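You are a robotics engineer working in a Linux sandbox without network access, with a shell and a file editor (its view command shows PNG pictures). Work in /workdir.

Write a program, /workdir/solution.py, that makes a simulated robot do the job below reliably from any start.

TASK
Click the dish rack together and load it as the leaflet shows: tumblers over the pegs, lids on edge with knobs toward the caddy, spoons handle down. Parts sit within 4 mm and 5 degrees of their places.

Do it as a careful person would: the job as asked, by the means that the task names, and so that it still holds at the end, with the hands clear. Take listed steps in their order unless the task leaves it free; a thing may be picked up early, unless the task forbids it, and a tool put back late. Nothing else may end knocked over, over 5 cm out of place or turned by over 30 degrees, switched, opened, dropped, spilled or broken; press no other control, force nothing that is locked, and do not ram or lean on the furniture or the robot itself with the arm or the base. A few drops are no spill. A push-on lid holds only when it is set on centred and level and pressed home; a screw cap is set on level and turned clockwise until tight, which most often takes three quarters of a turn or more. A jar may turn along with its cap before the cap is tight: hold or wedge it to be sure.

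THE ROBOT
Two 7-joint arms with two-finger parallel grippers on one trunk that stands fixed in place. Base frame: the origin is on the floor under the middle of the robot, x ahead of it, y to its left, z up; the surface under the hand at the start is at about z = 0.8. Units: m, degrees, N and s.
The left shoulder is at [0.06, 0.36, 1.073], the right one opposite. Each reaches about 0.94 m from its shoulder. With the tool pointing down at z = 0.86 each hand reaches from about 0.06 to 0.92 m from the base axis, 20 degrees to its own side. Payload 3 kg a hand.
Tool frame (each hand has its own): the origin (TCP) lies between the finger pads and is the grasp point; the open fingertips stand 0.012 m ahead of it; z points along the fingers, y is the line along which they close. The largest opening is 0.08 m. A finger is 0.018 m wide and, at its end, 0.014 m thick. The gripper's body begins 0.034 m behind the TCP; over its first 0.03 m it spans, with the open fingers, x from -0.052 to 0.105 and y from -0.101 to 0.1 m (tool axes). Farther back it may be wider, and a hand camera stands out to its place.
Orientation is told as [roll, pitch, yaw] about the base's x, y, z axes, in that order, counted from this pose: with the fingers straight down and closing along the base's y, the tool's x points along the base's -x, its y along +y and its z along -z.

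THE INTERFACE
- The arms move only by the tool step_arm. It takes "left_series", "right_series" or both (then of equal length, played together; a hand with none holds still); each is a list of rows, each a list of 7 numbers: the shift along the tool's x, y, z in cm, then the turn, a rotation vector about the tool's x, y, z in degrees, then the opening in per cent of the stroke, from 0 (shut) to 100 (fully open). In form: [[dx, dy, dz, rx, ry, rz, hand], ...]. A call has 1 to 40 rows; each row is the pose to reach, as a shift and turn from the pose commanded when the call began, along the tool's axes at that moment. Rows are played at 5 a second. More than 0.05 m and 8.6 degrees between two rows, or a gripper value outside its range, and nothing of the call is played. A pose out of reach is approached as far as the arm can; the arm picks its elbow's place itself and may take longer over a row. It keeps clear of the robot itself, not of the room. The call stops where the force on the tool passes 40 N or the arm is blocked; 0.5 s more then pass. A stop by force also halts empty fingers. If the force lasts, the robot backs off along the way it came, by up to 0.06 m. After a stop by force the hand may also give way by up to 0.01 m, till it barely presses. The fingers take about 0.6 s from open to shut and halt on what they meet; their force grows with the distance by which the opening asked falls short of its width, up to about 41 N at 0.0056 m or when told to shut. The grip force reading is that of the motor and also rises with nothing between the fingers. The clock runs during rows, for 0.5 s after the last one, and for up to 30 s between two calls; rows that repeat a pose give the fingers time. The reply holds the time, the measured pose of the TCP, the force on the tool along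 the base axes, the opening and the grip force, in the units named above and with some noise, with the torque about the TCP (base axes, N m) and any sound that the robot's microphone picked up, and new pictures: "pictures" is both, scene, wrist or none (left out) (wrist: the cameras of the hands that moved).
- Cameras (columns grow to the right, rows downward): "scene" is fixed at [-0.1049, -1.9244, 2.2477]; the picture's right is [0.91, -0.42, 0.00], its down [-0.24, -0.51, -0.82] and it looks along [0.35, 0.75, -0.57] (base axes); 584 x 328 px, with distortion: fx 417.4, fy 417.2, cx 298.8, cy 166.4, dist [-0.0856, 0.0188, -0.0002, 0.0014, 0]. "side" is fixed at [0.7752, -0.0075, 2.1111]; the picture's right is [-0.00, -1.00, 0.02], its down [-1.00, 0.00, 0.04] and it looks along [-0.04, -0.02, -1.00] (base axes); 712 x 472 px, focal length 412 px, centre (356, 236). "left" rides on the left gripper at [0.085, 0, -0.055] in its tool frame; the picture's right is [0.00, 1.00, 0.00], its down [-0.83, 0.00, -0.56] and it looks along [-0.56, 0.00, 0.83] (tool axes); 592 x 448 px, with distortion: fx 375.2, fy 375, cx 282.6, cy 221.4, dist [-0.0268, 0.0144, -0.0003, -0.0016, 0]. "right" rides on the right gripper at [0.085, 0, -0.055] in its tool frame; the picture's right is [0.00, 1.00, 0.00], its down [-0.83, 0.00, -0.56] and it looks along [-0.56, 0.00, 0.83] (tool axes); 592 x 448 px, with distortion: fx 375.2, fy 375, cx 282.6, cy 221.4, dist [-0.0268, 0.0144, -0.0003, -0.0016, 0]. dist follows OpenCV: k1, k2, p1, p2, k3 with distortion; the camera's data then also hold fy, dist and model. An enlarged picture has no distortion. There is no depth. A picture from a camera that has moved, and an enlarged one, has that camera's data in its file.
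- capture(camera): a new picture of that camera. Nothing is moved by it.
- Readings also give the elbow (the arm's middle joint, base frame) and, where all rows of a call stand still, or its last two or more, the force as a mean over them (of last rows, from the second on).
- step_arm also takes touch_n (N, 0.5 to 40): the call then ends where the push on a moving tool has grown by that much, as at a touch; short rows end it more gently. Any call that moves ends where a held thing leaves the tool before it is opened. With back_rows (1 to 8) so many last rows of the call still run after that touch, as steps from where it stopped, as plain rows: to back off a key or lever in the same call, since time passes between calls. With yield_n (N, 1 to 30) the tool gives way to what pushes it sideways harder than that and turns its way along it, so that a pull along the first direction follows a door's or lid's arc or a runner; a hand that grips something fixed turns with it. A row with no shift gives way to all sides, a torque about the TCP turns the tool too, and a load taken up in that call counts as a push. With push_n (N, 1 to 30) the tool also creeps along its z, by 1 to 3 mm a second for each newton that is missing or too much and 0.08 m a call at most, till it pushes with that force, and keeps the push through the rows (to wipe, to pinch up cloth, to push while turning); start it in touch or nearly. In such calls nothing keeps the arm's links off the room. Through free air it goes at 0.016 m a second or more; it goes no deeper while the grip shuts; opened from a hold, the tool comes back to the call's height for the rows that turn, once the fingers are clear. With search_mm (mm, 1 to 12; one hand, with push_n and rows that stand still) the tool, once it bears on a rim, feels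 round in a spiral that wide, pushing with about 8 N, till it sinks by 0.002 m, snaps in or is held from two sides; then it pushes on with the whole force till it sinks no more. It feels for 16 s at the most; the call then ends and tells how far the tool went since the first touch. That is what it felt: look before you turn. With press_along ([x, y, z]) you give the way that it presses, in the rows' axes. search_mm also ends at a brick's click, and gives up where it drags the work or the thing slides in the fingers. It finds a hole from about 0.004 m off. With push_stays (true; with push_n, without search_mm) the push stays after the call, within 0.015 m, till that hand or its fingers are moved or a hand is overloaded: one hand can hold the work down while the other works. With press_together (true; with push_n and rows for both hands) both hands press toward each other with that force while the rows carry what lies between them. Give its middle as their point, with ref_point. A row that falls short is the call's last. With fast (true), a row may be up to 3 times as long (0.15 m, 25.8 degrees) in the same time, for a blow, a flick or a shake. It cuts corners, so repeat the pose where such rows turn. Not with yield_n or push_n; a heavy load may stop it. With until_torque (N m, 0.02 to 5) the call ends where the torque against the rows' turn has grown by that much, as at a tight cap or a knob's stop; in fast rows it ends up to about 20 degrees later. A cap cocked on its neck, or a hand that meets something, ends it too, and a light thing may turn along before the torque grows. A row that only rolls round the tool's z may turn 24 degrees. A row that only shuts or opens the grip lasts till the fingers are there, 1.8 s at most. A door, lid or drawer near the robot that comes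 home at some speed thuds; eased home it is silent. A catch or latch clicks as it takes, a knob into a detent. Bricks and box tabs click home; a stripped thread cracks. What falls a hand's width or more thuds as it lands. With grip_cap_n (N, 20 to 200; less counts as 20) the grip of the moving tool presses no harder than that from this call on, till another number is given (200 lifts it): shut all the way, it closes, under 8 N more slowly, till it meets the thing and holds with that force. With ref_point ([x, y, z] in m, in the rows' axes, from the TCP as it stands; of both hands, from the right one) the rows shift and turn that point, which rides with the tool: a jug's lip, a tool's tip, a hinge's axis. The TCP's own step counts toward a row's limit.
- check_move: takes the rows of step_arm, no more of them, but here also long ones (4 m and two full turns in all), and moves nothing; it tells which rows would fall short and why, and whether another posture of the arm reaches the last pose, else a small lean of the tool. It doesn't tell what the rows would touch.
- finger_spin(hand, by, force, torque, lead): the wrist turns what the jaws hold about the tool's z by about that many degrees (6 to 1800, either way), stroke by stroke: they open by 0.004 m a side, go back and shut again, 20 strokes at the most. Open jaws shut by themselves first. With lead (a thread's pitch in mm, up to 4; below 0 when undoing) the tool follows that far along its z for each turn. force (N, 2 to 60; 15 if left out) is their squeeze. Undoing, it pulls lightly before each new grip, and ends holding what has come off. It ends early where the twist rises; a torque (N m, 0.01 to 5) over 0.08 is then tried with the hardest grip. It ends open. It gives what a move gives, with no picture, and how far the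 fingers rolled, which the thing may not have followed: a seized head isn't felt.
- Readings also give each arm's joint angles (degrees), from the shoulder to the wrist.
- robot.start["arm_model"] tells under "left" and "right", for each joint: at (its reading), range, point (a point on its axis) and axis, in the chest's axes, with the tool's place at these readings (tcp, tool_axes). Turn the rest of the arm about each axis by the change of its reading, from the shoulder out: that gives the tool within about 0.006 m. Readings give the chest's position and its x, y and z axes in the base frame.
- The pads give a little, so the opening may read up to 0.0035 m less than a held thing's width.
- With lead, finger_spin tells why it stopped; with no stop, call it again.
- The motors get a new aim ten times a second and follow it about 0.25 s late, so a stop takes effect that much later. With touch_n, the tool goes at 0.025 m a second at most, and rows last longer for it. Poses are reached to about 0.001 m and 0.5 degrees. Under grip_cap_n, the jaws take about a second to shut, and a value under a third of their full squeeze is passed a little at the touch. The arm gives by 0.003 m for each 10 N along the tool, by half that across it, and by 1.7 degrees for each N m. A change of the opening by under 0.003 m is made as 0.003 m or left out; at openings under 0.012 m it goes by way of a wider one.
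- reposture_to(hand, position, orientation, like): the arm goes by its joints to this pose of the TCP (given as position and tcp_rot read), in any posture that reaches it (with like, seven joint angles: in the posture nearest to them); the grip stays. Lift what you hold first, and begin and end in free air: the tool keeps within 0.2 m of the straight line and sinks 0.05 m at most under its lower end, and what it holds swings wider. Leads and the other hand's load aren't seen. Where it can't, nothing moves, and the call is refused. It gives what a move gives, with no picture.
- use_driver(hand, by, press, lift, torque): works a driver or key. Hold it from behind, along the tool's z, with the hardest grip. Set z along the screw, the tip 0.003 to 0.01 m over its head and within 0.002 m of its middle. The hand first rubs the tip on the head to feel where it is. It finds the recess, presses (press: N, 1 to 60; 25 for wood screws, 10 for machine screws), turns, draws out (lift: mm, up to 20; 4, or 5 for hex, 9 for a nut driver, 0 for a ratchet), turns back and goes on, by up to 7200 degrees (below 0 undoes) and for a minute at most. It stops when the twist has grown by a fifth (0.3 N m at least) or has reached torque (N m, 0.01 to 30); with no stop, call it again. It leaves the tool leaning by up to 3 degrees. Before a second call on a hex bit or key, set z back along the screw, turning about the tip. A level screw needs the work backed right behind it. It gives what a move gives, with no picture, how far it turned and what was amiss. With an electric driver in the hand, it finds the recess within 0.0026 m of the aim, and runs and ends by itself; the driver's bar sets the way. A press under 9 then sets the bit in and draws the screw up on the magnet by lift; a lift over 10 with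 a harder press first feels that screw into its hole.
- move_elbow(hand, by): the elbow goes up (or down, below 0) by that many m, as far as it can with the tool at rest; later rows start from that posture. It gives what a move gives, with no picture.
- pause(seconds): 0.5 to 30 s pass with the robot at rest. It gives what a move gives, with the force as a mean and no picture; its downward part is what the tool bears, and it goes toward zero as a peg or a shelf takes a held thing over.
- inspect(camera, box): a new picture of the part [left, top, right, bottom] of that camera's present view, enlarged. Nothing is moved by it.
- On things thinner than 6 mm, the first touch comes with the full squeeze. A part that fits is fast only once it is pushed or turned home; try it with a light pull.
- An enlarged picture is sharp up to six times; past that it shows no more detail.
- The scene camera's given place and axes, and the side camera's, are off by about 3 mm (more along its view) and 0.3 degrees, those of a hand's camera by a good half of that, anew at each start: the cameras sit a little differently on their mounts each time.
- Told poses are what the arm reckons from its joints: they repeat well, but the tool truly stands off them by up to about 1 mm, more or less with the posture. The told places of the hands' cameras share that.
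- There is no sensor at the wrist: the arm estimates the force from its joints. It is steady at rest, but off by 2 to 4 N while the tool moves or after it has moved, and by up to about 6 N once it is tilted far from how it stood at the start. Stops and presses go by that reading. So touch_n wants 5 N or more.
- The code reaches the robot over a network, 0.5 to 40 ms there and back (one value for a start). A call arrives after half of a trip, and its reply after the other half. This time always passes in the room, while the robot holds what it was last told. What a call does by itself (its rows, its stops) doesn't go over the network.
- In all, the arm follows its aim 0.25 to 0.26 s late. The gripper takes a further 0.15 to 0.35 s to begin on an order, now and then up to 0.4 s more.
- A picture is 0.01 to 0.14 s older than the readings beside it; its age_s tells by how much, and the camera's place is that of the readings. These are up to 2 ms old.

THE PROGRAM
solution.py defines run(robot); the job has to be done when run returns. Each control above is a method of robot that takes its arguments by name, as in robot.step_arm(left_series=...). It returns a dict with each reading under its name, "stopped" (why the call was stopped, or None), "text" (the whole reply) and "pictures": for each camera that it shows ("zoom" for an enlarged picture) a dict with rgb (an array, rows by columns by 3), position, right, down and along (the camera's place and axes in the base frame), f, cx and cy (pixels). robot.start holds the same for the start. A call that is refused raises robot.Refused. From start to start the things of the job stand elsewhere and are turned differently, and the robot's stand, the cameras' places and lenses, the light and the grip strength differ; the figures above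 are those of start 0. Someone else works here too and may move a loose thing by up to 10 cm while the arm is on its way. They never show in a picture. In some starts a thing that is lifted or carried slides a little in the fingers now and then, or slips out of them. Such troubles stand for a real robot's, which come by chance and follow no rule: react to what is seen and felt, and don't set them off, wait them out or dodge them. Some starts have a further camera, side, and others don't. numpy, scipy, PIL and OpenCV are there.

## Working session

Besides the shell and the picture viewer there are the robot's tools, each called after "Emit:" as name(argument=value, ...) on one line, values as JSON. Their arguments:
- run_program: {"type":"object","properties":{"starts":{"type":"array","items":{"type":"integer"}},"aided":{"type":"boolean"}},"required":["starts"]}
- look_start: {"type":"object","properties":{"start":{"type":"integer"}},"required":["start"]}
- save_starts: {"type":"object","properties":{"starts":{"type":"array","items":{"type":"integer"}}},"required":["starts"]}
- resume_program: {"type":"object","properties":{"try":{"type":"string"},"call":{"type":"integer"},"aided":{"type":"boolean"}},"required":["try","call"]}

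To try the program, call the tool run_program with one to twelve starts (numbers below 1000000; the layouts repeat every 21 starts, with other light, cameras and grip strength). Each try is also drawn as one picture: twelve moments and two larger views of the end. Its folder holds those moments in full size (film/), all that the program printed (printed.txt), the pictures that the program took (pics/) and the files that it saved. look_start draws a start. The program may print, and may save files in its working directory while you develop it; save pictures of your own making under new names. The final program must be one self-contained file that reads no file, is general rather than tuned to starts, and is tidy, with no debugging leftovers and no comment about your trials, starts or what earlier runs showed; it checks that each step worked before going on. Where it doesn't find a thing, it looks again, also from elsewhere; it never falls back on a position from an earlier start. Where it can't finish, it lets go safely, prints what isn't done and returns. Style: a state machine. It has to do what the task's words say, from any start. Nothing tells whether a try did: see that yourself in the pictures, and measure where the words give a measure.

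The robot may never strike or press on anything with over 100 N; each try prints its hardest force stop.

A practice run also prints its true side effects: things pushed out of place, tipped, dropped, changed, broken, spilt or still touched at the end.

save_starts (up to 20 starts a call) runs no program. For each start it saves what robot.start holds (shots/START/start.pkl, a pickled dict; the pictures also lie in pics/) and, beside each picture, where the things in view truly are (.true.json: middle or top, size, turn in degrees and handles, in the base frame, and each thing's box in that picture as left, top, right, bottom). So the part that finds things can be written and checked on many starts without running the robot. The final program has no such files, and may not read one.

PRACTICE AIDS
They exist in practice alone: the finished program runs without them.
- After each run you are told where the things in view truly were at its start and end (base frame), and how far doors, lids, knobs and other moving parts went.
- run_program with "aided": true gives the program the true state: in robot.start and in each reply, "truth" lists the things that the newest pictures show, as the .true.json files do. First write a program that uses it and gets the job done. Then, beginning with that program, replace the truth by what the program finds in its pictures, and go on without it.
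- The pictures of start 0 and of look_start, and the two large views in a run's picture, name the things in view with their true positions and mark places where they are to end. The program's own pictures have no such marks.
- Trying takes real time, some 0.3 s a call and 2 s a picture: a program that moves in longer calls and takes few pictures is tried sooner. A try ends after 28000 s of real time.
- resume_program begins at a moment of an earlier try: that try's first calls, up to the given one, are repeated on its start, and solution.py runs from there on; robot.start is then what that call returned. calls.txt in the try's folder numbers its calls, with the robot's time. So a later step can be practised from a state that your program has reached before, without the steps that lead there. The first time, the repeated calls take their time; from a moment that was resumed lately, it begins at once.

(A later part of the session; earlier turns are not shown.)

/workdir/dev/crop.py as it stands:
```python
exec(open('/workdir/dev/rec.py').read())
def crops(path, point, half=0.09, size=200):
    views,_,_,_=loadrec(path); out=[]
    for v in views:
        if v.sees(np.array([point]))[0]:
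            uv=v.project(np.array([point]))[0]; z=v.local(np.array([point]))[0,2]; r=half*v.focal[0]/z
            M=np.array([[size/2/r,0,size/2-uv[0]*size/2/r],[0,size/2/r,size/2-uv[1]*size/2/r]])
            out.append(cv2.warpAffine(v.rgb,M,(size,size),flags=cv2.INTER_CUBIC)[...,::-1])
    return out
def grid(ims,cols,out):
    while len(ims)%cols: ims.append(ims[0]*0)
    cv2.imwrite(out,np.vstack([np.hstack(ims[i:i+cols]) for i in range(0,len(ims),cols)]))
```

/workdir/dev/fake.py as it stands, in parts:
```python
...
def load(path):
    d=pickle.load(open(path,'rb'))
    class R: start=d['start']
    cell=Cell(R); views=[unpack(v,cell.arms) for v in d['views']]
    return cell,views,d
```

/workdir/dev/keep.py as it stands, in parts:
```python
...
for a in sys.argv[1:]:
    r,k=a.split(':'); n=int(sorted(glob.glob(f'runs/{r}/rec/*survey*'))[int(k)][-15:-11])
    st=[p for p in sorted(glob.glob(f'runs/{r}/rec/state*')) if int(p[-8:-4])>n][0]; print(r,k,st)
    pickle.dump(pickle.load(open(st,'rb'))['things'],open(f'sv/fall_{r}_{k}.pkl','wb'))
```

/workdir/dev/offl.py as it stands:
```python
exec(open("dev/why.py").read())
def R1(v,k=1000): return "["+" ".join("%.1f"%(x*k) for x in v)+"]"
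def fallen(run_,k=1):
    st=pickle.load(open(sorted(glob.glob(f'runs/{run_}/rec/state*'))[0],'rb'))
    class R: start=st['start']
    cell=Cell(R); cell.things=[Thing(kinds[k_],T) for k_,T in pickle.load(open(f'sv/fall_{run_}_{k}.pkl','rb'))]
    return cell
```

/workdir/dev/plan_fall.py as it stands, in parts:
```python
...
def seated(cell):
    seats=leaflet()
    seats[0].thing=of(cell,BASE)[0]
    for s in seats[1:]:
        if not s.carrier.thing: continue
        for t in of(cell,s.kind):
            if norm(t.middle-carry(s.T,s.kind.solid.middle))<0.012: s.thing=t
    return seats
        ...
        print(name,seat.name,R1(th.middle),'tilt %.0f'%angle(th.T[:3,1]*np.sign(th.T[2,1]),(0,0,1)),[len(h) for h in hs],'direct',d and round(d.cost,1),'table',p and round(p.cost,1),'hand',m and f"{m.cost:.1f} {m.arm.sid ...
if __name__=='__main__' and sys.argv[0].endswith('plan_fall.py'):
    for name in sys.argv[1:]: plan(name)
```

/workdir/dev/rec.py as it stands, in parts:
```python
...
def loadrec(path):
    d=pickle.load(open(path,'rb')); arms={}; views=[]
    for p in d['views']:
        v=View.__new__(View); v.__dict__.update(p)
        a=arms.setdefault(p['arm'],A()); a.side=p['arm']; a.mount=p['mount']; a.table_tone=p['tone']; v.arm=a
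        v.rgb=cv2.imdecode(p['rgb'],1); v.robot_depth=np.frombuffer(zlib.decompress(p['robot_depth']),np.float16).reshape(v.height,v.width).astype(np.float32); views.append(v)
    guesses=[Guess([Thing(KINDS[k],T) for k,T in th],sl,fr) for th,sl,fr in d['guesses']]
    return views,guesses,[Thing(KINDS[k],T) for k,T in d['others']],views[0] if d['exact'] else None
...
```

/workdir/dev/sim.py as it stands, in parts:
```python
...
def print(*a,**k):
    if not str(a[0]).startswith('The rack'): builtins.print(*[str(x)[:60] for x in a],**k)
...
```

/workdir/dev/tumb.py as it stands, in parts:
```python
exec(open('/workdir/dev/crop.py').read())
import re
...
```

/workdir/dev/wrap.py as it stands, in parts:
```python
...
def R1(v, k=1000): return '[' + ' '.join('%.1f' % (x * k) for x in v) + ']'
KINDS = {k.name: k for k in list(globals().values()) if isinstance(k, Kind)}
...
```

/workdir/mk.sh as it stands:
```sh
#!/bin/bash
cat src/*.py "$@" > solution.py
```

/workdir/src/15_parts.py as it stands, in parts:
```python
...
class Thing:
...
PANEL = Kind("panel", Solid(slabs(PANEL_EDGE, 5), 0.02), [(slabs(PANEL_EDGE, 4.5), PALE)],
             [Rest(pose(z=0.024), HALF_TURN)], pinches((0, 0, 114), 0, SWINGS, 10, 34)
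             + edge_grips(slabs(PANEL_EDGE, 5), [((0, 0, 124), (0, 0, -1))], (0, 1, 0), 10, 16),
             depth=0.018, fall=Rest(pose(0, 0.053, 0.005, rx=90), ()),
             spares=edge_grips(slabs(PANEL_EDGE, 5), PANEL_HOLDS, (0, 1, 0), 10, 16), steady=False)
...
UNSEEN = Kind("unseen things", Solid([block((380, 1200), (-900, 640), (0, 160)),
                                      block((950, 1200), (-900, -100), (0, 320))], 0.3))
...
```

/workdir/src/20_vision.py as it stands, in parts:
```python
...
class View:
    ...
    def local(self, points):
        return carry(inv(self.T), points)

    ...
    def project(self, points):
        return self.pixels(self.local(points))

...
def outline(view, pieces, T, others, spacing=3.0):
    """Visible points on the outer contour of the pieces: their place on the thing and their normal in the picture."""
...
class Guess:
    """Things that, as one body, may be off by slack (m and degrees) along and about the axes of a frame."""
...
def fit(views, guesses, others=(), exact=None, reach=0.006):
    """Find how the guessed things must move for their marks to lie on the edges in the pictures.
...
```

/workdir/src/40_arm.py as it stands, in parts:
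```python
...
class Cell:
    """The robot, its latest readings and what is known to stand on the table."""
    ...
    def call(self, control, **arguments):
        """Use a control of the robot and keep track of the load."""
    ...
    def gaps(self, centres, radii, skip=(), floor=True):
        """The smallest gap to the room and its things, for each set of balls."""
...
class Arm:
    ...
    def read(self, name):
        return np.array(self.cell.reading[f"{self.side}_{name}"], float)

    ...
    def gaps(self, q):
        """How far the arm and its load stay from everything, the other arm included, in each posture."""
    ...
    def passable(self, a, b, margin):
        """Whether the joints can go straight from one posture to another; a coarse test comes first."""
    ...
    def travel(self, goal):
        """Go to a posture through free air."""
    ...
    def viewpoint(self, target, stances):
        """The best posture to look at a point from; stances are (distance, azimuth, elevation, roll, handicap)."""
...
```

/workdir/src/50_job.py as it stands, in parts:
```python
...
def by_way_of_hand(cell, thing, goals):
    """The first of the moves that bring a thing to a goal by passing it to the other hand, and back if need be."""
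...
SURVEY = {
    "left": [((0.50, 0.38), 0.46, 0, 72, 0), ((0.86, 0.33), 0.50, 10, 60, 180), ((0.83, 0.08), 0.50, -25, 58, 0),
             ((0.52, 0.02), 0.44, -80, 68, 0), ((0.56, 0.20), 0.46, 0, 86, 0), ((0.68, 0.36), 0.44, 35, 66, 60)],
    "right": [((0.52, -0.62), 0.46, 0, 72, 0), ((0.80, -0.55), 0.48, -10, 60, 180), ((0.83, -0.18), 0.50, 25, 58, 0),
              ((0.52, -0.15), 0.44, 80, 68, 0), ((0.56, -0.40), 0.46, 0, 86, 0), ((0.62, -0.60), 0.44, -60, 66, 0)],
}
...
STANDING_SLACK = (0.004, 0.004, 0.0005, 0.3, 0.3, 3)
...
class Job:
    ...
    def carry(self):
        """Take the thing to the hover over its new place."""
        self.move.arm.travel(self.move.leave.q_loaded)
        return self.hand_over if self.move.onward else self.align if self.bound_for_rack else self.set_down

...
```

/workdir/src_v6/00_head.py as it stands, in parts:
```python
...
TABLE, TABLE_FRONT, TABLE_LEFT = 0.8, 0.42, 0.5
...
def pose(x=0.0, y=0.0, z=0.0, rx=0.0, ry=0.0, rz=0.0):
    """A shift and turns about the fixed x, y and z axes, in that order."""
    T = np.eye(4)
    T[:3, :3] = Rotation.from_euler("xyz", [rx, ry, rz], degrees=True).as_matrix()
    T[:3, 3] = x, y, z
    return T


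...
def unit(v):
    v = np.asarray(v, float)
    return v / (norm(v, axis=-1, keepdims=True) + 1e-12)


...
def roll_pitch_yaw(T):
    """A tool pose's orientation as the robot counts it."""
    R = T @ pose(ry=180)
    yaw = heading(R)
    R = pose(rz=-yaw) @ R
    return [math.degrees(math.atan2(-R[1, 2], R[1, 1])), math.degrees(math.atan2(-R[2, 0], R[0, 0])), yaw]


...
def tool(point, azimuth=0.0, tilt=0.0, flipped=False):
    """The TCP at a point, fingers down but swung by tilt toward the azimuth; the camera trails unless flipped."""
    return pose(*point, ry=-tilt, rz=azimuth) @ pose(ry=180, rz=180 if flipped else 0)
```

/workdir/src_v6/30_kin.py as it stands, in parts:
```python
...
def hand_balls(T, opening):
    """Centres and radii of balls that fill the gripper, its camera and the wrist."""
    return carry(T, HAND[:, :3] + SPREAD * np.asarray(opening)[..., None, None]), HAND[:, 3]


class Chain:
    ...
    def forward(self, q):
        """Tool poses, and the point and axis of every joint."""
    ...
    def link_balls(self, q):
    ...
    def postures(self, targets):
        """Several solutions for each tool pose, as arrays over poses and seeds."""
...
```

```bash
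cd /workdir && grep -h -B2 -A2 REFUSED runs/031_start{0,26,20,8}/log.txt | grep -v '^STATE\|fit@' | cut -c1-110 | head -90; cat > /tmp/q.py <<'EOF'
exec(open("dev/plan_fall.py").read())
d=pickle.load(open('runs/036_start2/rec/state0138.pkl','rb'))
class R: start=d['start']
cell=Cell(R); cell.things=[Thing(kinds[k],T) for k,T in d['things']]
for a in cell.arms: cell.reading={**cell.reading,a.side+'_joint angles':a.home}
seats=seated(cell); th=[t for t in of(cell,PANEL) if t.fallen][0]; m=by_way_of_hand(cell,th,[seats[1].T@e for e in seats[1].entries])
o=m.onward; print(o.take.q_empty,o.take.q_loaded,o.leave.q_loaded,o.arm.chain.low,o.arm.chain.high,sep='\n')
T=o.arm.chain.forward(np.linspace(o.take.q_loaded,o.leave.q_loaded,8))[0]; print(T[:,:3,3]); print(roll_pitch_yaw(T[-1]))
EOF
OMP_NUM_THREADS=1 python /tmp/q.py
```

```text
  #337 t=538.8 l step p=[0.3725, 0.499, 1.249] r=[0.1, -9.9, 24.2] F=[1.1, -0.8, -0.5] w=0.0801
  #338 t=540.3 l repo p=[0.4252, 0.3796, 1.1611] r=[0.1, 16.3, -0.3] F=[1.2, 0.4, -0.8] w=0.0801
  REFUSED reposture_to it found no way there; nothing moved
  #340 t=541.8 l repo p=[0.4131, 0.5024, 1.2737] r=[23.7, 5.7, -25.8] F=[1.9, -0.5, -0.1] w=0.0801
  #341 t=544.7 l repo p=[0.6262, 0.2886, 1.1324] r=[0.2, 64.2, -169.8] F=[0.2, -0.4, 0.7] w=0.0801
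--
  #454 t=723.3 r repo p=[0.8347, -0.2772, 1.134] r=[5.1, -12.1, -35.7] F=[0.1, 0.1, -2.0] w=0.0255
  REFUSED reposture_to it found no way there; nothing moved
  REFUSED reposture_to it found no way there; nothing moved
  REFUSED reposture_to it found no way there; nothing moved
  #455 t=724.9 r repo p=[0.8026, -0.083, 1.1277] r=[5.1, -12.0, -35.6] F=[-2.1, 0.3, -2.7] w=0.0255
  REFUSED reposture_to it found no way there; nothing moved
  REFUSED reposture_to it found no way there; nothing moved
  REFUSED reposture_to it found no way there; nothing moved
TROUBLE the right arm refuses every way
--
  #516 t=828.5 r repo p=[0.8354, -0.2762, 1.1349] r=[5.0, -12.2, -35.0] F=[0.3, -0.4, -0.7] w=0.0255
  REFUSED reposture_to it found no way there; nothing moved
  #517 t=830.2 r repo p=[0.7999, -0.0413, 1.1192] r=[23.5, 18.0, -51.6] F=[-0.2, -1.7, -2.5] w=0.0255
  #518 t=831.8 r repo p=[0.7699, 0.0989, 1.1153] r=[26.8, 55.2, -71.3] F=[0.5, -3.3, -3.0] w=0.0255
--
  #609 t=947.8 l repo p=[0.3717, 0.4987, 1.2485] r=[0.0, -10.0, 24.0] F=[1.0, -1.4, -0.8] w=0.0801
  REFUSED reposture_to it found no way there; nothing moved
  #610 t=949.6 r repo p=[0.6987, 0.1361, 1.2741] r=[35.4, -1.5, -24.5] F=[0.1, -0.8, -1.7] w=0.0801
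  #611 t=952.0 r repo p=[0.4623, 0.4154, 0.9765] r=[0.0, -30.1, 51.0] F=[-1.5, 0.5, -2.0] w=0.0801
--
  #750 t=1171.3 r step p=[0.5362, 0.0227, 0.9277] r=[-0.5, 0.6, 5.6] F=[0.2, 0.2, 0.1] w=0.0114
  REFUSED reposture_to it found no way there; nothing moved
  #751 t=1172.6 r repo p=[0.5355, 0.0234, 0.9723] r=[-0.6, 0.6, 5.6] F=[-0.6, -1.5, -1.0] w=0.0114
  REFUSED reposture_to it found no way there; nothing moved
  REFUSED reposture_to it found no way there; nothing moved
  #752 t=1174.1 r repo p=[0.5352, 0.0233, 1.0156] r=[-0.6, 0.6, 5.7] F=[-1.4, -0.6, -1.6] w=0.0114
  REFUSED reposture_to it found no way there; nothing moved
  #753 t=1177.9 r repo p=[0.5296, -0.0649, 1.1586] r=[13.2, -30.1, 86.3] F=[-0.7, 0.4, -1.1] w=0.0114
  #754 t=1179.9 r repo p=[0.6718, -0.175, 1.1756] r=[57.6, -89.8, 27.6] F=[1.6, -1.9, -4.5] w=0.0114
--
  #4 t=6.7 l repo p=[0.4246, 0.3801, 1.1609] r=[0.2, 16.3, 0.3] F=[0.2, 1.6, -0.3] w=0.0799
  #6 t=10.9 l repo p=[0.6259, 0.2882, 1.1324] r=[-0.4, 64.1, -170.5] F=[-0.1, 0.8, 0.7] w=0.0799
  REFUSED reposture_to it found no way there; nothing moved
  #8 t=12.0 l repo p=[0.6448, 0.2221, 1.1482] r=[-0.3, 64.0, -170.4] F=[0.9, 1.2, -0.5] w=0.0799
  #9 t=15.1 l repo p=[0.6648, 0.1569, 1.1658] r=[0.1, 2.3, -25.1] F=[-0.2, 0.9, 0.2] w=0.0799
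--
  #352 t=515.6 r step p=[0.8449, -0.3286, 0.9033] r=[-2.2, -31.3, 45.5] F=[-1.3, -0.7, -2.6] w=0.0257
  REFUSED reposture_to it found no way there; nothing moved
  #353 t=517.3 r repo p=[0.8445, -0.3302, 0.9471] r=[-2.1, -31.3, 45.6] F=[-1.3, -1.5, -2.5] w=0.0257
  REFUSED reposture_to it found no way there; nothing moved
  REFUSED reposture_to it found no way there; nothing moved
  #354 t=518.6 r repo p=[0.8445, -0.33, 0.9903] r=[-2.1, -31.3, 45.5] F=[-1.4, -2.1, -2.3] w=0.0257
  REFUSED reposture_to it found no way there; nothing moved
  REFUSED reposture_to it found no way there; nothing moved
  #355 t=522.0 r repo p=[0.7663, -0.5005, 1.125] r=[22.0, 9.3, -61.2] F=[-0.6, -0.7, -1.5] w=0.0257
  #356 t=524.5 r repo p=[0.7474, 0.0568, 1.1139] r=[26.1, 52.6, -64.2] F=[-1.5, -1.8, -1.1] w=0.0257
--
  #566 t=829.4 r step p=[0.5277, -0.0473, 0.9296] r=[0.2, 0.9, 3.9] F=[0.1, -1.1, -0.9] w=0.0115
  REFUSED reposture_to it found no way there; nothing moved
  #567 t=831.6 r repo p=[0.5089, -0.2946, 0.9606] r=[-6.5, 25.0, 12.5] F=[-0.9, 0.2, -0.5] w=0.0115
  #568 t=833.6 r repo p=[0.5336, -0.5857, 1.0702] r=[42.2, 3.9, -11.3] F=[-1.5, -1.4, -1.0] w=0.0115
--
  #4 t=6.5 l repo p=[0.4244, 0.3797, 1.1604] r=[0.1, 16.5, -0.2] F=[0.7, 0.8, 1.6] w=0.08
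  #6 t=10.6 l repo p=[0.626, 0.2888, 1.133] r=[-0.3, 64.3, -170.4] F=[2.4, 0.6, 3.6] w=0.08
  REFUSED reposture_to it found no way there; nothing moved
  #8 t=12.4 l repo p=[0.6452, 0.2236, 1.1492] r=[-0.1, 64.3, -170.2] F=[1.0, -0.7, 3.6] w=0.08
  #9 t=15.7 l repo p=[0.6653, 0.1575, 1.1658] r=[0.0, 2.3, -25.0] F=[0.5, 1.4, 1.4] w=0.08
--
  #505 t=689.9 r step p=[0.5294, -0.1147, 0.9275] r=[0.1, 1.4, -2.2] F=[-1.1, 0.1, 1.3] w=0.0114
  REFUSED reposture_to it found no way there; nothing moved
  #506 t=693.0 r repo p=[0.4518, -0.5815, 0.9428] r=[43.5, 14.7, -22.5] F=[0.3, -0.2, 1.0] w=0.0114
  #507 t=695.8 r repo p=[0.7598, -0.2525, 1.1749] r=[31.3, -89.1, 58.7] F=[4.3, -2.8, 0.9] w=0.0114
--
  #605 t=846.1 r step p=[0.5444, 0.0342, 0.9291] r=[0.2, 0.2, -4.9] F=[1.3, 0.8, 1.0] w=0.0114
  REFUSED reposture_to it found no way there; nothing moved
  #606 t=848.1 r repo p=[0.5414, -0.2623, 0.9592] r=[-11.7, 22.8, 6.9] F=[-1.4, 0.5, 1.6] w=0.0114
  #607 t=850.1 r repo p=[0.5426, -0.5697, 1.0776] r=[40.1, 1.9, -19.1] F=[0.9, 0.2, -0.2] w=0.0114
--
  #661 t=974.3 r step p=[0.5181, -0.0318, 0.9292] r=[0.3, 0.8, 3.9] F=[1.7, 0.2, -0.4] w=0.0112
  REFUSED reposture_to it found no way there; nothing moved
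  #662 t=976.5 r repo p=[0.5093, -0.2859, 0.9601] r=[-7.0, 24.6, 12.5] F=[1.3, 0.1, -0.4] w=0.0112
  #663 t=978.4 r repo p=[0.4667, -0.5754, 0.9422] r=[42.7, 14.8, -21.2] F=[0.7, 0.0, 1.9] w=0.0112
--
  #718 t=1075.5 r step p=[0.5182, 0.0345, 0.9285] r=[-0.3, 0.8, -8.1] F=[1.6, 0.3, -0.3] w=0.0115
  REFUSED reposture_to it found no way there; nothing moved
  #719 t=1078.4 r repo p=[0.5284, -0.2585, 0.9597] r=[-12.6, 22.9, 4.8] F=[2.7, 0.6, -1.8] w=0.0115
  #720 t=1080.5 r repo p=[0.5336, -0.5603, 1.0706] r=[42.3, 10.9, -15.5] F=[1.0, 1.5, 0.5] w=0.0115
[ 19.926  -0.068  -4.745 126.61   94.716  54.78   20.586]
[ 25.092  11.315  -0.594 115.855 101.76   47.555  18.445]
[  38.291   45.627   -4.933   69.869  -20.033   41.083 -132.774]
[-164.  -99. -164.    6. -164.  -33. -209.]
[164.  99. 164. 174. 164. 179. 119.]
[[0.635 0.002 1.092]
 [0.643 0.021 1.07 ]
 [0.655 0.034 1.048]
 [0.671 0.044 1.028]
 [0.691 0.052 1.012]
 [0.714 0.061 1.001]
 [0.737 0.073 0.996]
 [0.758 0.091 0.996]]
[-0.11835784769616958, 30.06857526692045, -179.22648625731136]
```

```bash
cd /workdir && cat > dev/e26.py <<'EOF'
def EXP(job):
    cell = job.cell; cell.things = [Thing(UNSEEN, pose(z=TABLE))]; rng = np.random.default_rng(int(abs(job.start0['left_position'][0] * 1e4))); out = []
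    for arm in cell.arms: arm.travel(arm.home)
    for arm in cell.arms:
        n = 0
        while n < 130:
            T = tool(rng.uniform((0.45, -0.35, 1.05), (0.8, 0.35, 1.25)), rng.uniform(0, 360), rng.uniform(0, 95)) @ pose(rz=rng.uniform(0, 360))
            q, c = arm.chain.postures(T[None]); k = c[0].argmin()
            if not c[0, k] < 4 or arm.gaps(q[0, k])[0] < 0.03 or not arm.passable(arm.q, q[0, k], 0.02): continue
            q0 = arm.q; n += 1
            try: r = cell.call('reposture_to', hand=arm.side, position=T[:3, 3].tolist(), orientation=roll_pitch_yaw(T), like=q[0, k].tolist()); out.append((arm.side, q0, q[0, k], arm.q, r['time_s']))
            except cell.robot.Refused: out.append((arm.side, q0, q[0, k], None, None))
        arm.travel(arm.home)
    _pickle.dump((out, {k: v for k, v in job.start0.items() if k != 'pictures'}), open('legs.pkl', 'wb')); print(sum(o[3] is None for o in out), 'of', len(out))
EOF
./mk.sh dev/wrap.py dev/e26.py
```

```text
(no output)
```

Emit:
run_program(starts=[0,1], aided=true)

```text
start 0: the program ran to its end; ended at 954 s after 265 calls; force stops 0; side effects: none; picture: runs/037_start0/film.png
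truly, at the start (base frame, m): rack base middle [0.881, -0.001, 0.829], turned -80.0 degrees; small tumbler middle [0.469, -0.372, 0.844], turned -93.0 degrees; small tumbler middle [0.465, -0.477, 0.844], turned -93.0 degrees; small tumbler middle [0.46, -0.582, 0.844], turned -93.0 degrees; small tumbler middle [0.564, -0.376, 0.844], turned -93.0 degrees; small tumbler middle [0.56, -0.481, 0.844], turned -93.0 degrees; small tumbler middle [0.555, -0.586, 0.844], turned -93.0 degrees; rack basket middle [0.877, 0.356, 0.837], turned -93.0 degrees; large washed lid middle [0.858, -0.404, 0.823], turned -93.0 degrees; large washed lid middle [0.85, -0.589, 0.823], turned -93.0 degrees; small washed lid middle [0.691, -0.432, 0.823], turned -83.0 degrees; small washed lid middle [0.686, -0.594, 0.823], turned 11.0 degrees; spoon caddy middle [0.5, 0.463, 0.842], turned 51.0 degrees; red-handled spoon middle [0.528, 0.023, 0.805], turned 96.0 degrees; red-handled spoon middle [0.484, -0.047, 0.805], turned 91.0 degrees; red-handled spoon middle [0.545, -0.102, 0.805], turned 94.0 degrees
truly, at the end (base frame, m): rack base middle [0.881, -0.001, 0.829], turned -80.0 degrees; small tumbler middle [0.469, -0.372, 0.844], turned -93.0 degrees; small tumbler middle [0.465, -0.477, 0.844], turned -93.0 degrees; small tumbler middle [0.46, -0.582, 0.844], turned -93.0 degrees; small tumbler middle [0.564, -0.376, 0.844], turned -93.0 degrees; small tumbler middle [0.56, -0.481, 0.844], turned -93.0 degrees; small tumbler middle [0.555, -0.586, 0.844], turned -93.0 degrees; rack basket middle [0.877, 0.356, 0.837], turned -93.0 degrees; large washed lid middle [0.858, -0.404, 0.823], turned -93.0 degrees; large washed lid middle [0.85, -0.589, 0.823], turned -93.0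 degrees; small washed lid middle [0.691, -0.432, 0.823], turned -83.0 degrees; small washed lid middle [0.686, -0.594, 0.823], turned 11.0 degrees; spoon caddy middle [0.5, 0.463, 0.842], turned 51.0 degrees; red-handled spoon middle [0.528, 0.023, 0.805], turned 96.0 degrees; red-handled spoon middle [0.484, -0.047, 0.805], turned 91.0 degrees; red-handled spoon middle [0.545, -0.102, 0.805], turned 94.0 degrees
0 of 260
calls 265 sim 954.3 real 570

start 1: the program ran to its end; ended at 1012 s after 265 calls; force stops 0; side effects: none; picture: runs/037_start1/film.png
truly, at the start (base frame, m): rack base middle [0.874, -0.021, 0.829], turned -97.0 degrees; small tumbler middle [0.469, -0.418, 0.844], turned -91.0 degrees; small tumbler middle [0.468, -0.523, 0.844], turned -91.0 degrees; small tumbler middle [0.467, -0.628, 0.844], turned -91.0 degrees; small tumbler middle [0.564, -0.419, 0.844], turned -91.0 degrees; small tumbler middle [0.563, -0.524, 0.844], turned -91.0 degrees; small tumbler middle [0.562, -0.629, 0.844], turned -91.0 degrees; rack basket middle [0.831, 0.325, 0.837], turned -174.0 degrees; large washed lid middle [0.859, -0.438, 0.823], turned -91.0 degrees; large washed lid middle [0.857, -0.623, 0.823], turned -91.0 degrees; small washed lid middle [0.692, -0.324, 0.822], turned 110.0 degrees; small washed lid middle [0.687, -0.606, 0.823], turned -91.0 degrees; spoon caddy middle [0.572, 0.456, 0.842], turned -94.0 degrees; red-handled spoon middle [0.518, 0.041, 0.805], turned 89.0 degrees; red-handled spoon middle [0.54, -0.039, 0.805], turned 82.0 degrees; red-handled spoon middle [0.5, -0.111, 0.805], turned 95.0 degrees
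truly, at the end (base frame, m): rack base middle [0.874, -0.021, 0.829], turned -97.0 degrees; small tumbler middle [0.469, -0.418, 0.844], turned -91.0 degrees; small tumbler middle [0.468, -0.523, 0.844], turned -91.0 degrees; small tumbler middle [0.467, -0.628, 0.844], turned -91.0 degrees; small tumbler middle [0.564, -0.419, 0.844], turned -91.0 degrees; small tumbler middle [0.563, -0.524, 0.844], turned -91.0 degrees; small tumbler middle [0.562, -0.629, 0.844], turned -91.0 degrees; rack basket middle [0.831, 0.325, 0.837], turned -174.0 degrees; large washed lid middle [0.859, -0.438, 0.823], turned -91.0 degrees; large washed lid middle [0.857, -0.623, 0.823], turned -91.0 degrees; small washed lid middle [0.692, -0.324, 0.822], turned 110.0 degrees; small washed lid middle [0.687, -0.606, 0.823], turned -91.0 degrees; spoon caddy middle [0.572, 0.456, 0.842], turned -94.0 degrees; red-handled spoon middle [0.518, 0.041, 0.805], turned 89.0 degrees; red-handled spoon middle [0.54, -0.039, 0.805], turned 82.0 degrees; red-handled spoon middle [0.5, -0.111, 0.805], turned 95.0 degrees
0 of 260
calls 265 sim 1011.8 real 593
```

```bash
cd /workdir && cat > /tmp/q.py <<'EOF'
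exec(open("dev/plan_fall.py").read())
def feats(arm,a,b):
    q=np.linspace(a,b,60); T,p,ax=arm.chain.forward(q); t=T[:,:3,3]; d=unit(t[-1]-t[0]); s=np.clip((t-t[0])@d,0,norm(t[-1]-t[0]))
    dev=norm(t-t[0]-s[:,None]*d,axis=1).max(); sink=min(t[0,2],t[-1,2])-t[:,2].min()
    c,r=hand_balls(T,0.08); c,r=c[:,:-6],r[:-6]; l,lr=arm.chain.link_balls(q)
    fore=p[:,4,None]+np.linspace(0.15,1,18)[:,None]*(ax[:,4]*((p[:,3]-p[:,4])*ax[:,4]).sum(1,keepdims=True))[:,None]
    self_=min((cdist(c[k],fore[k])-r[:,None]).min() for k in range(60))
    return dev*1000,sink*1000,self_*1000,np.abs(b-a).max(),q[:,5].min(),(l[...,2].min()-0.8)*1000
F=[]
for s in (0,1):
    out,st=pickle.load(open(f'runs/037_start{s}/legs.pkl','rb'))
    class R: start=st
    cell=Cell(R); arms={a.side:a for a in cell.arms}; t0=None
    for side,a,b,c,t in out:
        if t0: F.append((*feats(arms[side],a,b),np.abs(c-b).max(),t-t0))
        t0=t
F=np.array(F); print(np.percentile(F,[0,2,10,50,90,98,100],axis=0).round(0))
arm=cell.arms[1]; print('panel',np.round(feats(arm,np.array([25.092,11.315,-0.594,115.855,101.76,47.555,18.445]),np.array([38.291,45.627,-4.933,69.869,-20.033,41.083,-132.774]))))
arm=cell.arms[0]; cell.things=[Thing(UNSEEN,pose(z=TABLE))]; cell.reading={**cell.reading,'right_joint angles':cell.arms[1].home}; prev=arm.home
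for swing in (0,25,-25):
  for spot,distance,azimuth,elevation,roll in SURVEY['left']:
    cell.reading={**cell.reading,'left_joint angles':prev}
    q=arm.viewpoint((*spot, TABLE), [(distance + more, azimuth + swing, elevation, roll + turn, abs(turn) / 30 + 10 * more) for turn in (0, -30, 30, -60, 60) for more in (0, 0.06, 0.12)])
    print(swing,arm.chain.forward(q)[0][0,:3,3],q.round(0),np.round(feats(arm,prev,q))); prev=q
EOF
OMP_NUM_THREADS=1 python /tmp/q.py
```

```text
[[  2.   0.   5.  22. -29. 278.   0.   1.]
 [  5.   0.  85.  35.   3. 293.   0.   2.]
 [ 10.   0. 106.  51.  15. 328.   0.   2.]
 [ 35.   0. 133. 106.  50. 356.   2.   3.]
 [ 78.  17. 157. 222.  84. 366.   5.   6.]
 [115.  35. 168. 271. 102. 368.  12.   7.]
 [153.  40. 181. 315. 116. 368.  20.  10.]]
panel [ 29.   1. 151. 151.  41. 325.]
0 [0.424 0.38  1.161] [-11. -25.   7. 128.   1.  93.  -5.] [  9.   0. 129.  20.  80. 340.]
0 [0.626 0.289 1.133] [  20.  -11.  -15.  134. -114.   16.  -61.] [139.   0. 129. 115.  16. 359.]
0 [0.665 0.157 1.166] [17. 16.  2. 83. -1. 83. -6.] [116.   0. 138. 113.  16. 364.]
0 [0.504 0.112 1.136] [ 38.  -4.  -5. 112.  -9.  80. -45.] [ 11.   0. 138.  39.  80. 364.]
0 [0.574 0.2   1.169] [ 13.  17.   1.  80.   7. 113.  15.] [  6.   0. 113.  60.  80. 364.]
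0 [0.599 0.261 1.125] [ 24.  11.  -6.  96. -20.  94.   1.] [  5.   0. 113.  27.  94. 364.]
25 [0.431 0.348 1.161] [  5. -24.  -5. 128.   5.  91.  25.] [ 17.   0. 128.  35.  91. 359.]
25 [0.665 0.194 1.133] [ 21.   2.   5. 120. -81.  53. -68.] [ 79.   0. 137.  93.  53. 359.]
25 [0.648 0.08  1.166] [29. 19. -5. 79.  3. 84. 24.] [ 19.   0. 142.  92.  53. 363.]
25 [0.466 0.096 1.136] [ 41.  -6.  -6. 114.  -5.  84. -19.] [ 10.   0. 137.  43.  84. 363.]
25 [0.572 0.206 1.169] [ 14.  12.  -5.  88.  18. 106.  35.] [  6.   0. 127.  54.  84. 366.]
25 [0.648 0.236 1.125] [ 20.  29.  -6.  69. -10. 110.  20.] [  4.   0. 118.  28. 106. 356.]
-25 [0.431 0.412 1.161] [  4. -24.  -6. 128. -10.  91. -26.] [ 41.   0. 118.  59.  91. 356.]
-25 [0.631 0.391 1.133] [-12. -11.  11. 134. 112.  17.  61.] [118.   0. 139. 122.  17. 359.]
-25 [0.713 0.22  1.166] [ 17.  22.  -6.  74.   1.  86. -39.] [ 51.   0. 150. 112.  17. 361.]
-25 [0.544 0.11  1.136] [ 35.  -1.  -4. 110. -12.  75. -70.] [ 13.   0. 135.  36.  75. 361.]
-25 [0.572 0.194 1.169] [ 23.  18.  -4.  78.  -2. 114.  -7.] [  7.   0. 108.  63.  75. 363.]
-25 [0.565 0.305 1.125] [ 23.  -4.  -6. 117. -29.  79. -18.] [  9.   0. 108.  39.  79. 363.]
```

```bash
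cd /workdir && export OMP_NUM_THREADS=1 && cat > dev/svw.py <<'EOF'
# svw.py RUN:k[:x,y] ... crops of survey k with the things of the state after it drawn in
exec(open('/workdir/dev/crop.py').read())
def svcrop(a,half=0.2,size=400,n=2):
    r,k,*xy=a.split(':'); path=sorted(glob.glob(f'runs/{r}/rec/*survey*'))[int(k)]; m=int(path[-15:-11]); views=loadrec(path)[0]
    d=pickle.load(open([p for p in sorted(glob.glob(f'runs/{r}/rec/state*')) if int(p[-8:-4])>m][0],'rb'))
    things=[Thing(KINDS[k_],T) for k_,T in d['things']]; loose=[t for i,t in enumerate(things) if i not in d['seats'] and t.kind.grips]
    fl=[t for t in loose if t.fallen]; print(a,[(t.kind.name,R1(t.middle),R1(t.T[:3,1],1),R1(t.T[:3,2],1)) for t in fl])
    p=np.array([*map(float,xy[0].split(',')),0.83]) if xy else fl[0].middle if fl else np.array([0.7,0.1,0.83]); out=[]
    for v in sorted(views,key=lambda v:norm(v.project(np.array([p]))[0]-v.centre))[:n]:
        uv=v.project(np.array([p]))[0]; rr=half*v.focal[0]/v.local(np.array([p]))[0,2]; s=size/2/rr
        im=cv2.warpAffine(v.rgb,np.array([[s,0,size/2-uv[0]*s],[0,s,size/2-uv[1]*s]]),(size,size),flags=cv2.INTER_CUBIC)[...,::-1].copy()
        for t in loose:
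            for pieces,_ in t.kind.marks[:1]:
                for u in v.project(carry(t.T,outline(v,pieces,t.T,[])[0])): cv2.circle(im,tuple(int(x) for x in np.clip((u-uv)*s+size/2,-9,9999)),1,(0,0,255) if t.fallen else (0,255,0),-1)
        cv2.putText(im,a[9:],(4,20),0,0.7,(0,255,255),2); out.append(im)
    return out
if __name__=='__main__' and sys.argv[0].endswith('svw.py'): grid(sum((svcrop(a) for a in sys.argv[1:]),[]),4,'v/c.png')
EOF
python dev/svw.py 036_start0:1 036_start0:3 036_start1:2 036_start3:2 036_start5:2 036_start10:4
```

```text
036_start0:1 [('panel', '[762.6 181.2 852.4]', '[-0.0 -0.4 0.9]', '[0.5 0.8 0.3]')]
036_start0:3 [('panel', '[765.9 175.0 823.0]', '[0.0 0.3 1.0]', '[0.2 1.0 -0.3]')]
036_start1:2 [('panel', '[588.9 55.3 831.1]', '[-0.1 -0.1 1.0]', '[0.9 0.5 0.1]'), ('spoon', '[452.0 36.2 806.8]', '[0.0 -0.7 0.7]', '[-1.0 -0.0 -0.0]')]
036_start3:2 []
036_start5:2 []
036_start10:4 [('panel', '[584.9 -153.9 827.1]', '[0.1 0.0 -1.0]', '[-0.2 -1.0 -0.1]')]
```

View /workdir/v/c.png

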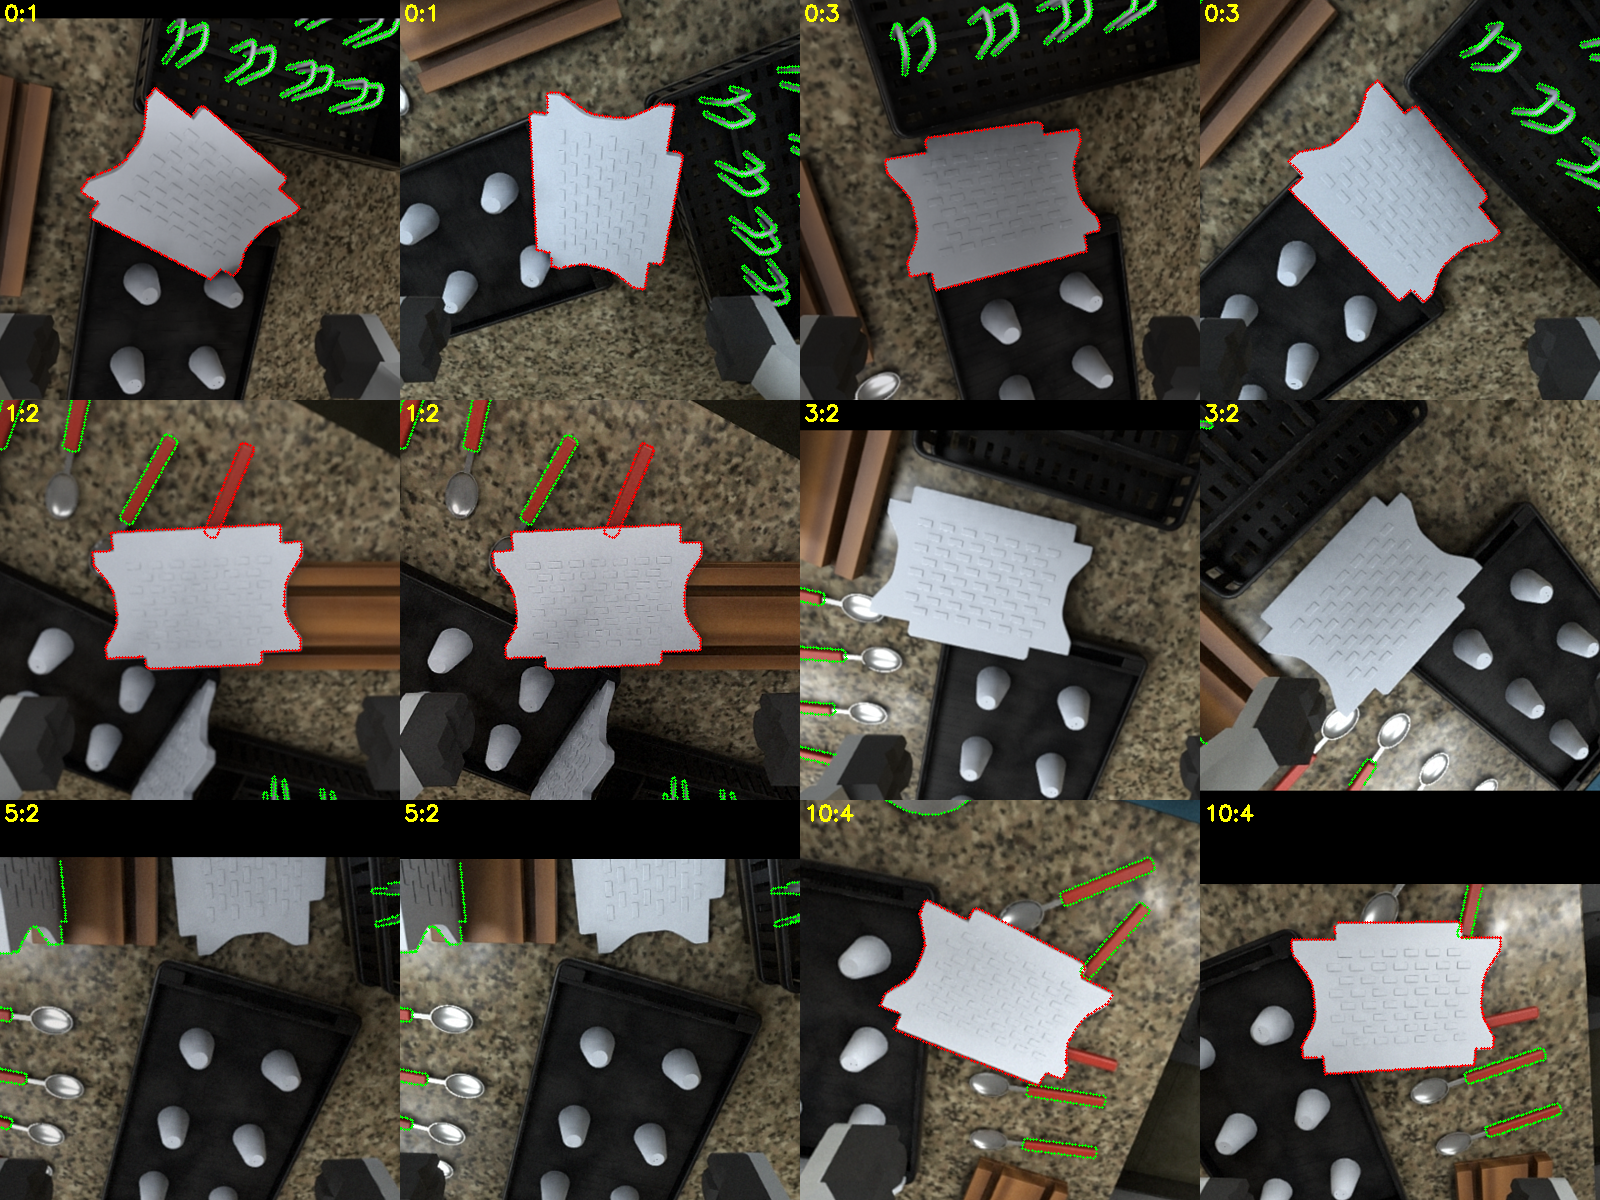

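```bash
cd /workdir && export OMP_NUM_THREADS=1 && cat > /tmp/sup.py <<'EOF'
exec(open('/workdir/dev/crop.py').read())
import collections
S=collections.defaultdict(list)
for a in sys.argv[1:]:
    r,k=a.split(':'); path=sorted(glob.glob(f'runs/{r}/rec/*survey*'))[int(k)]; m=int(path[-15:-11]); views=loadrec(path)[0]
    d=pickle.load(open([p for p in sorted(glob.glob(f'runs/{r}/rec/state*')) if int(p[-8:-4])>m][0],'rb'))
    things=[Thing(KINDS[k_],T) for k_,T in d['things']]
    for i,t in enumerate(things):
        if t.kind.grips and i not in d['seats'] and (k=='0' or t.kind is PANEL):
            s=fit(views,[Guess([t],STANDING_SLACK)],things)[0].support; S[t.kind.name if k=='0' else a].append(s)
for k,v in S.items(): print(k,np.sort(v)[:8].round(2),np.median(v).round(2))
EOF
python /tmp/sup.py 036_start3:2 036_start5:2 031_start{0,1,19,20,23,25}:0 > /tmp/a.txt & python /tmp/sup.py 031_start{26,31,35,6,7,8}:0 > /tmp/b.txt; wait; cat /tmp/a.txt /tmp/b.txt
```

```text
036_start3:2 [0.72 0.81] 0.76
036_start5:2 [0.75 0.84] 0.79
base [0.81 0.84 0.86 0.86 0.87 0.87] 0.86
basket [0.86 0.87 0.87 0.89 0.89 0.9 ] 0.88
small lid [0.89 0.94 0.96 0.97 0.98 0.98 0.98 0.98] 0.98
large lid [0.85 0.94 0.95 0.97 0.97 0.98 0.98 0.98] 0.98
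spoon [0.66 0.68 0.69 0.69 0.69 0.7  0.7  0.71] 0.74
caddy [0.96 0.99 0.99 1.   1.   1.  ] 0.99
panel [0.81 0.85 0.85 0.86 0.86 0.86 0.87 0.87] 0.87
tumbler [0.58 0.6  0.61 0.63 0.65 0.66 0.66 0.67] 0.73
base [0.81 0.81 0.85 0.85 0.87 0.87] 0.85
basket [0.81 0.84 0.86 0.86 0.86 0.89] 0.86
small lid [0.84 0.92 0.95 0.97 0.98 0.98 0.98 0.98] 0.98
large lid [0.83 0.93 0.96 0.96 0.96 0.98 0.98 0.99] 0.98
spoon [0.67 0.67 0.69 0.71 0.71 0.72 0.72 0.72] 0.74
caddy [0.98 0.99 0.99 1.   1.   1.  ] 1.0
panel [0.82 0.84 0.85 0.87 0.87 0.88 0.88 0.88] 0.88
tumbler [0.59 0.67 0.68 0.68 0.71 0.71 0.71 0.72] 0.77
```

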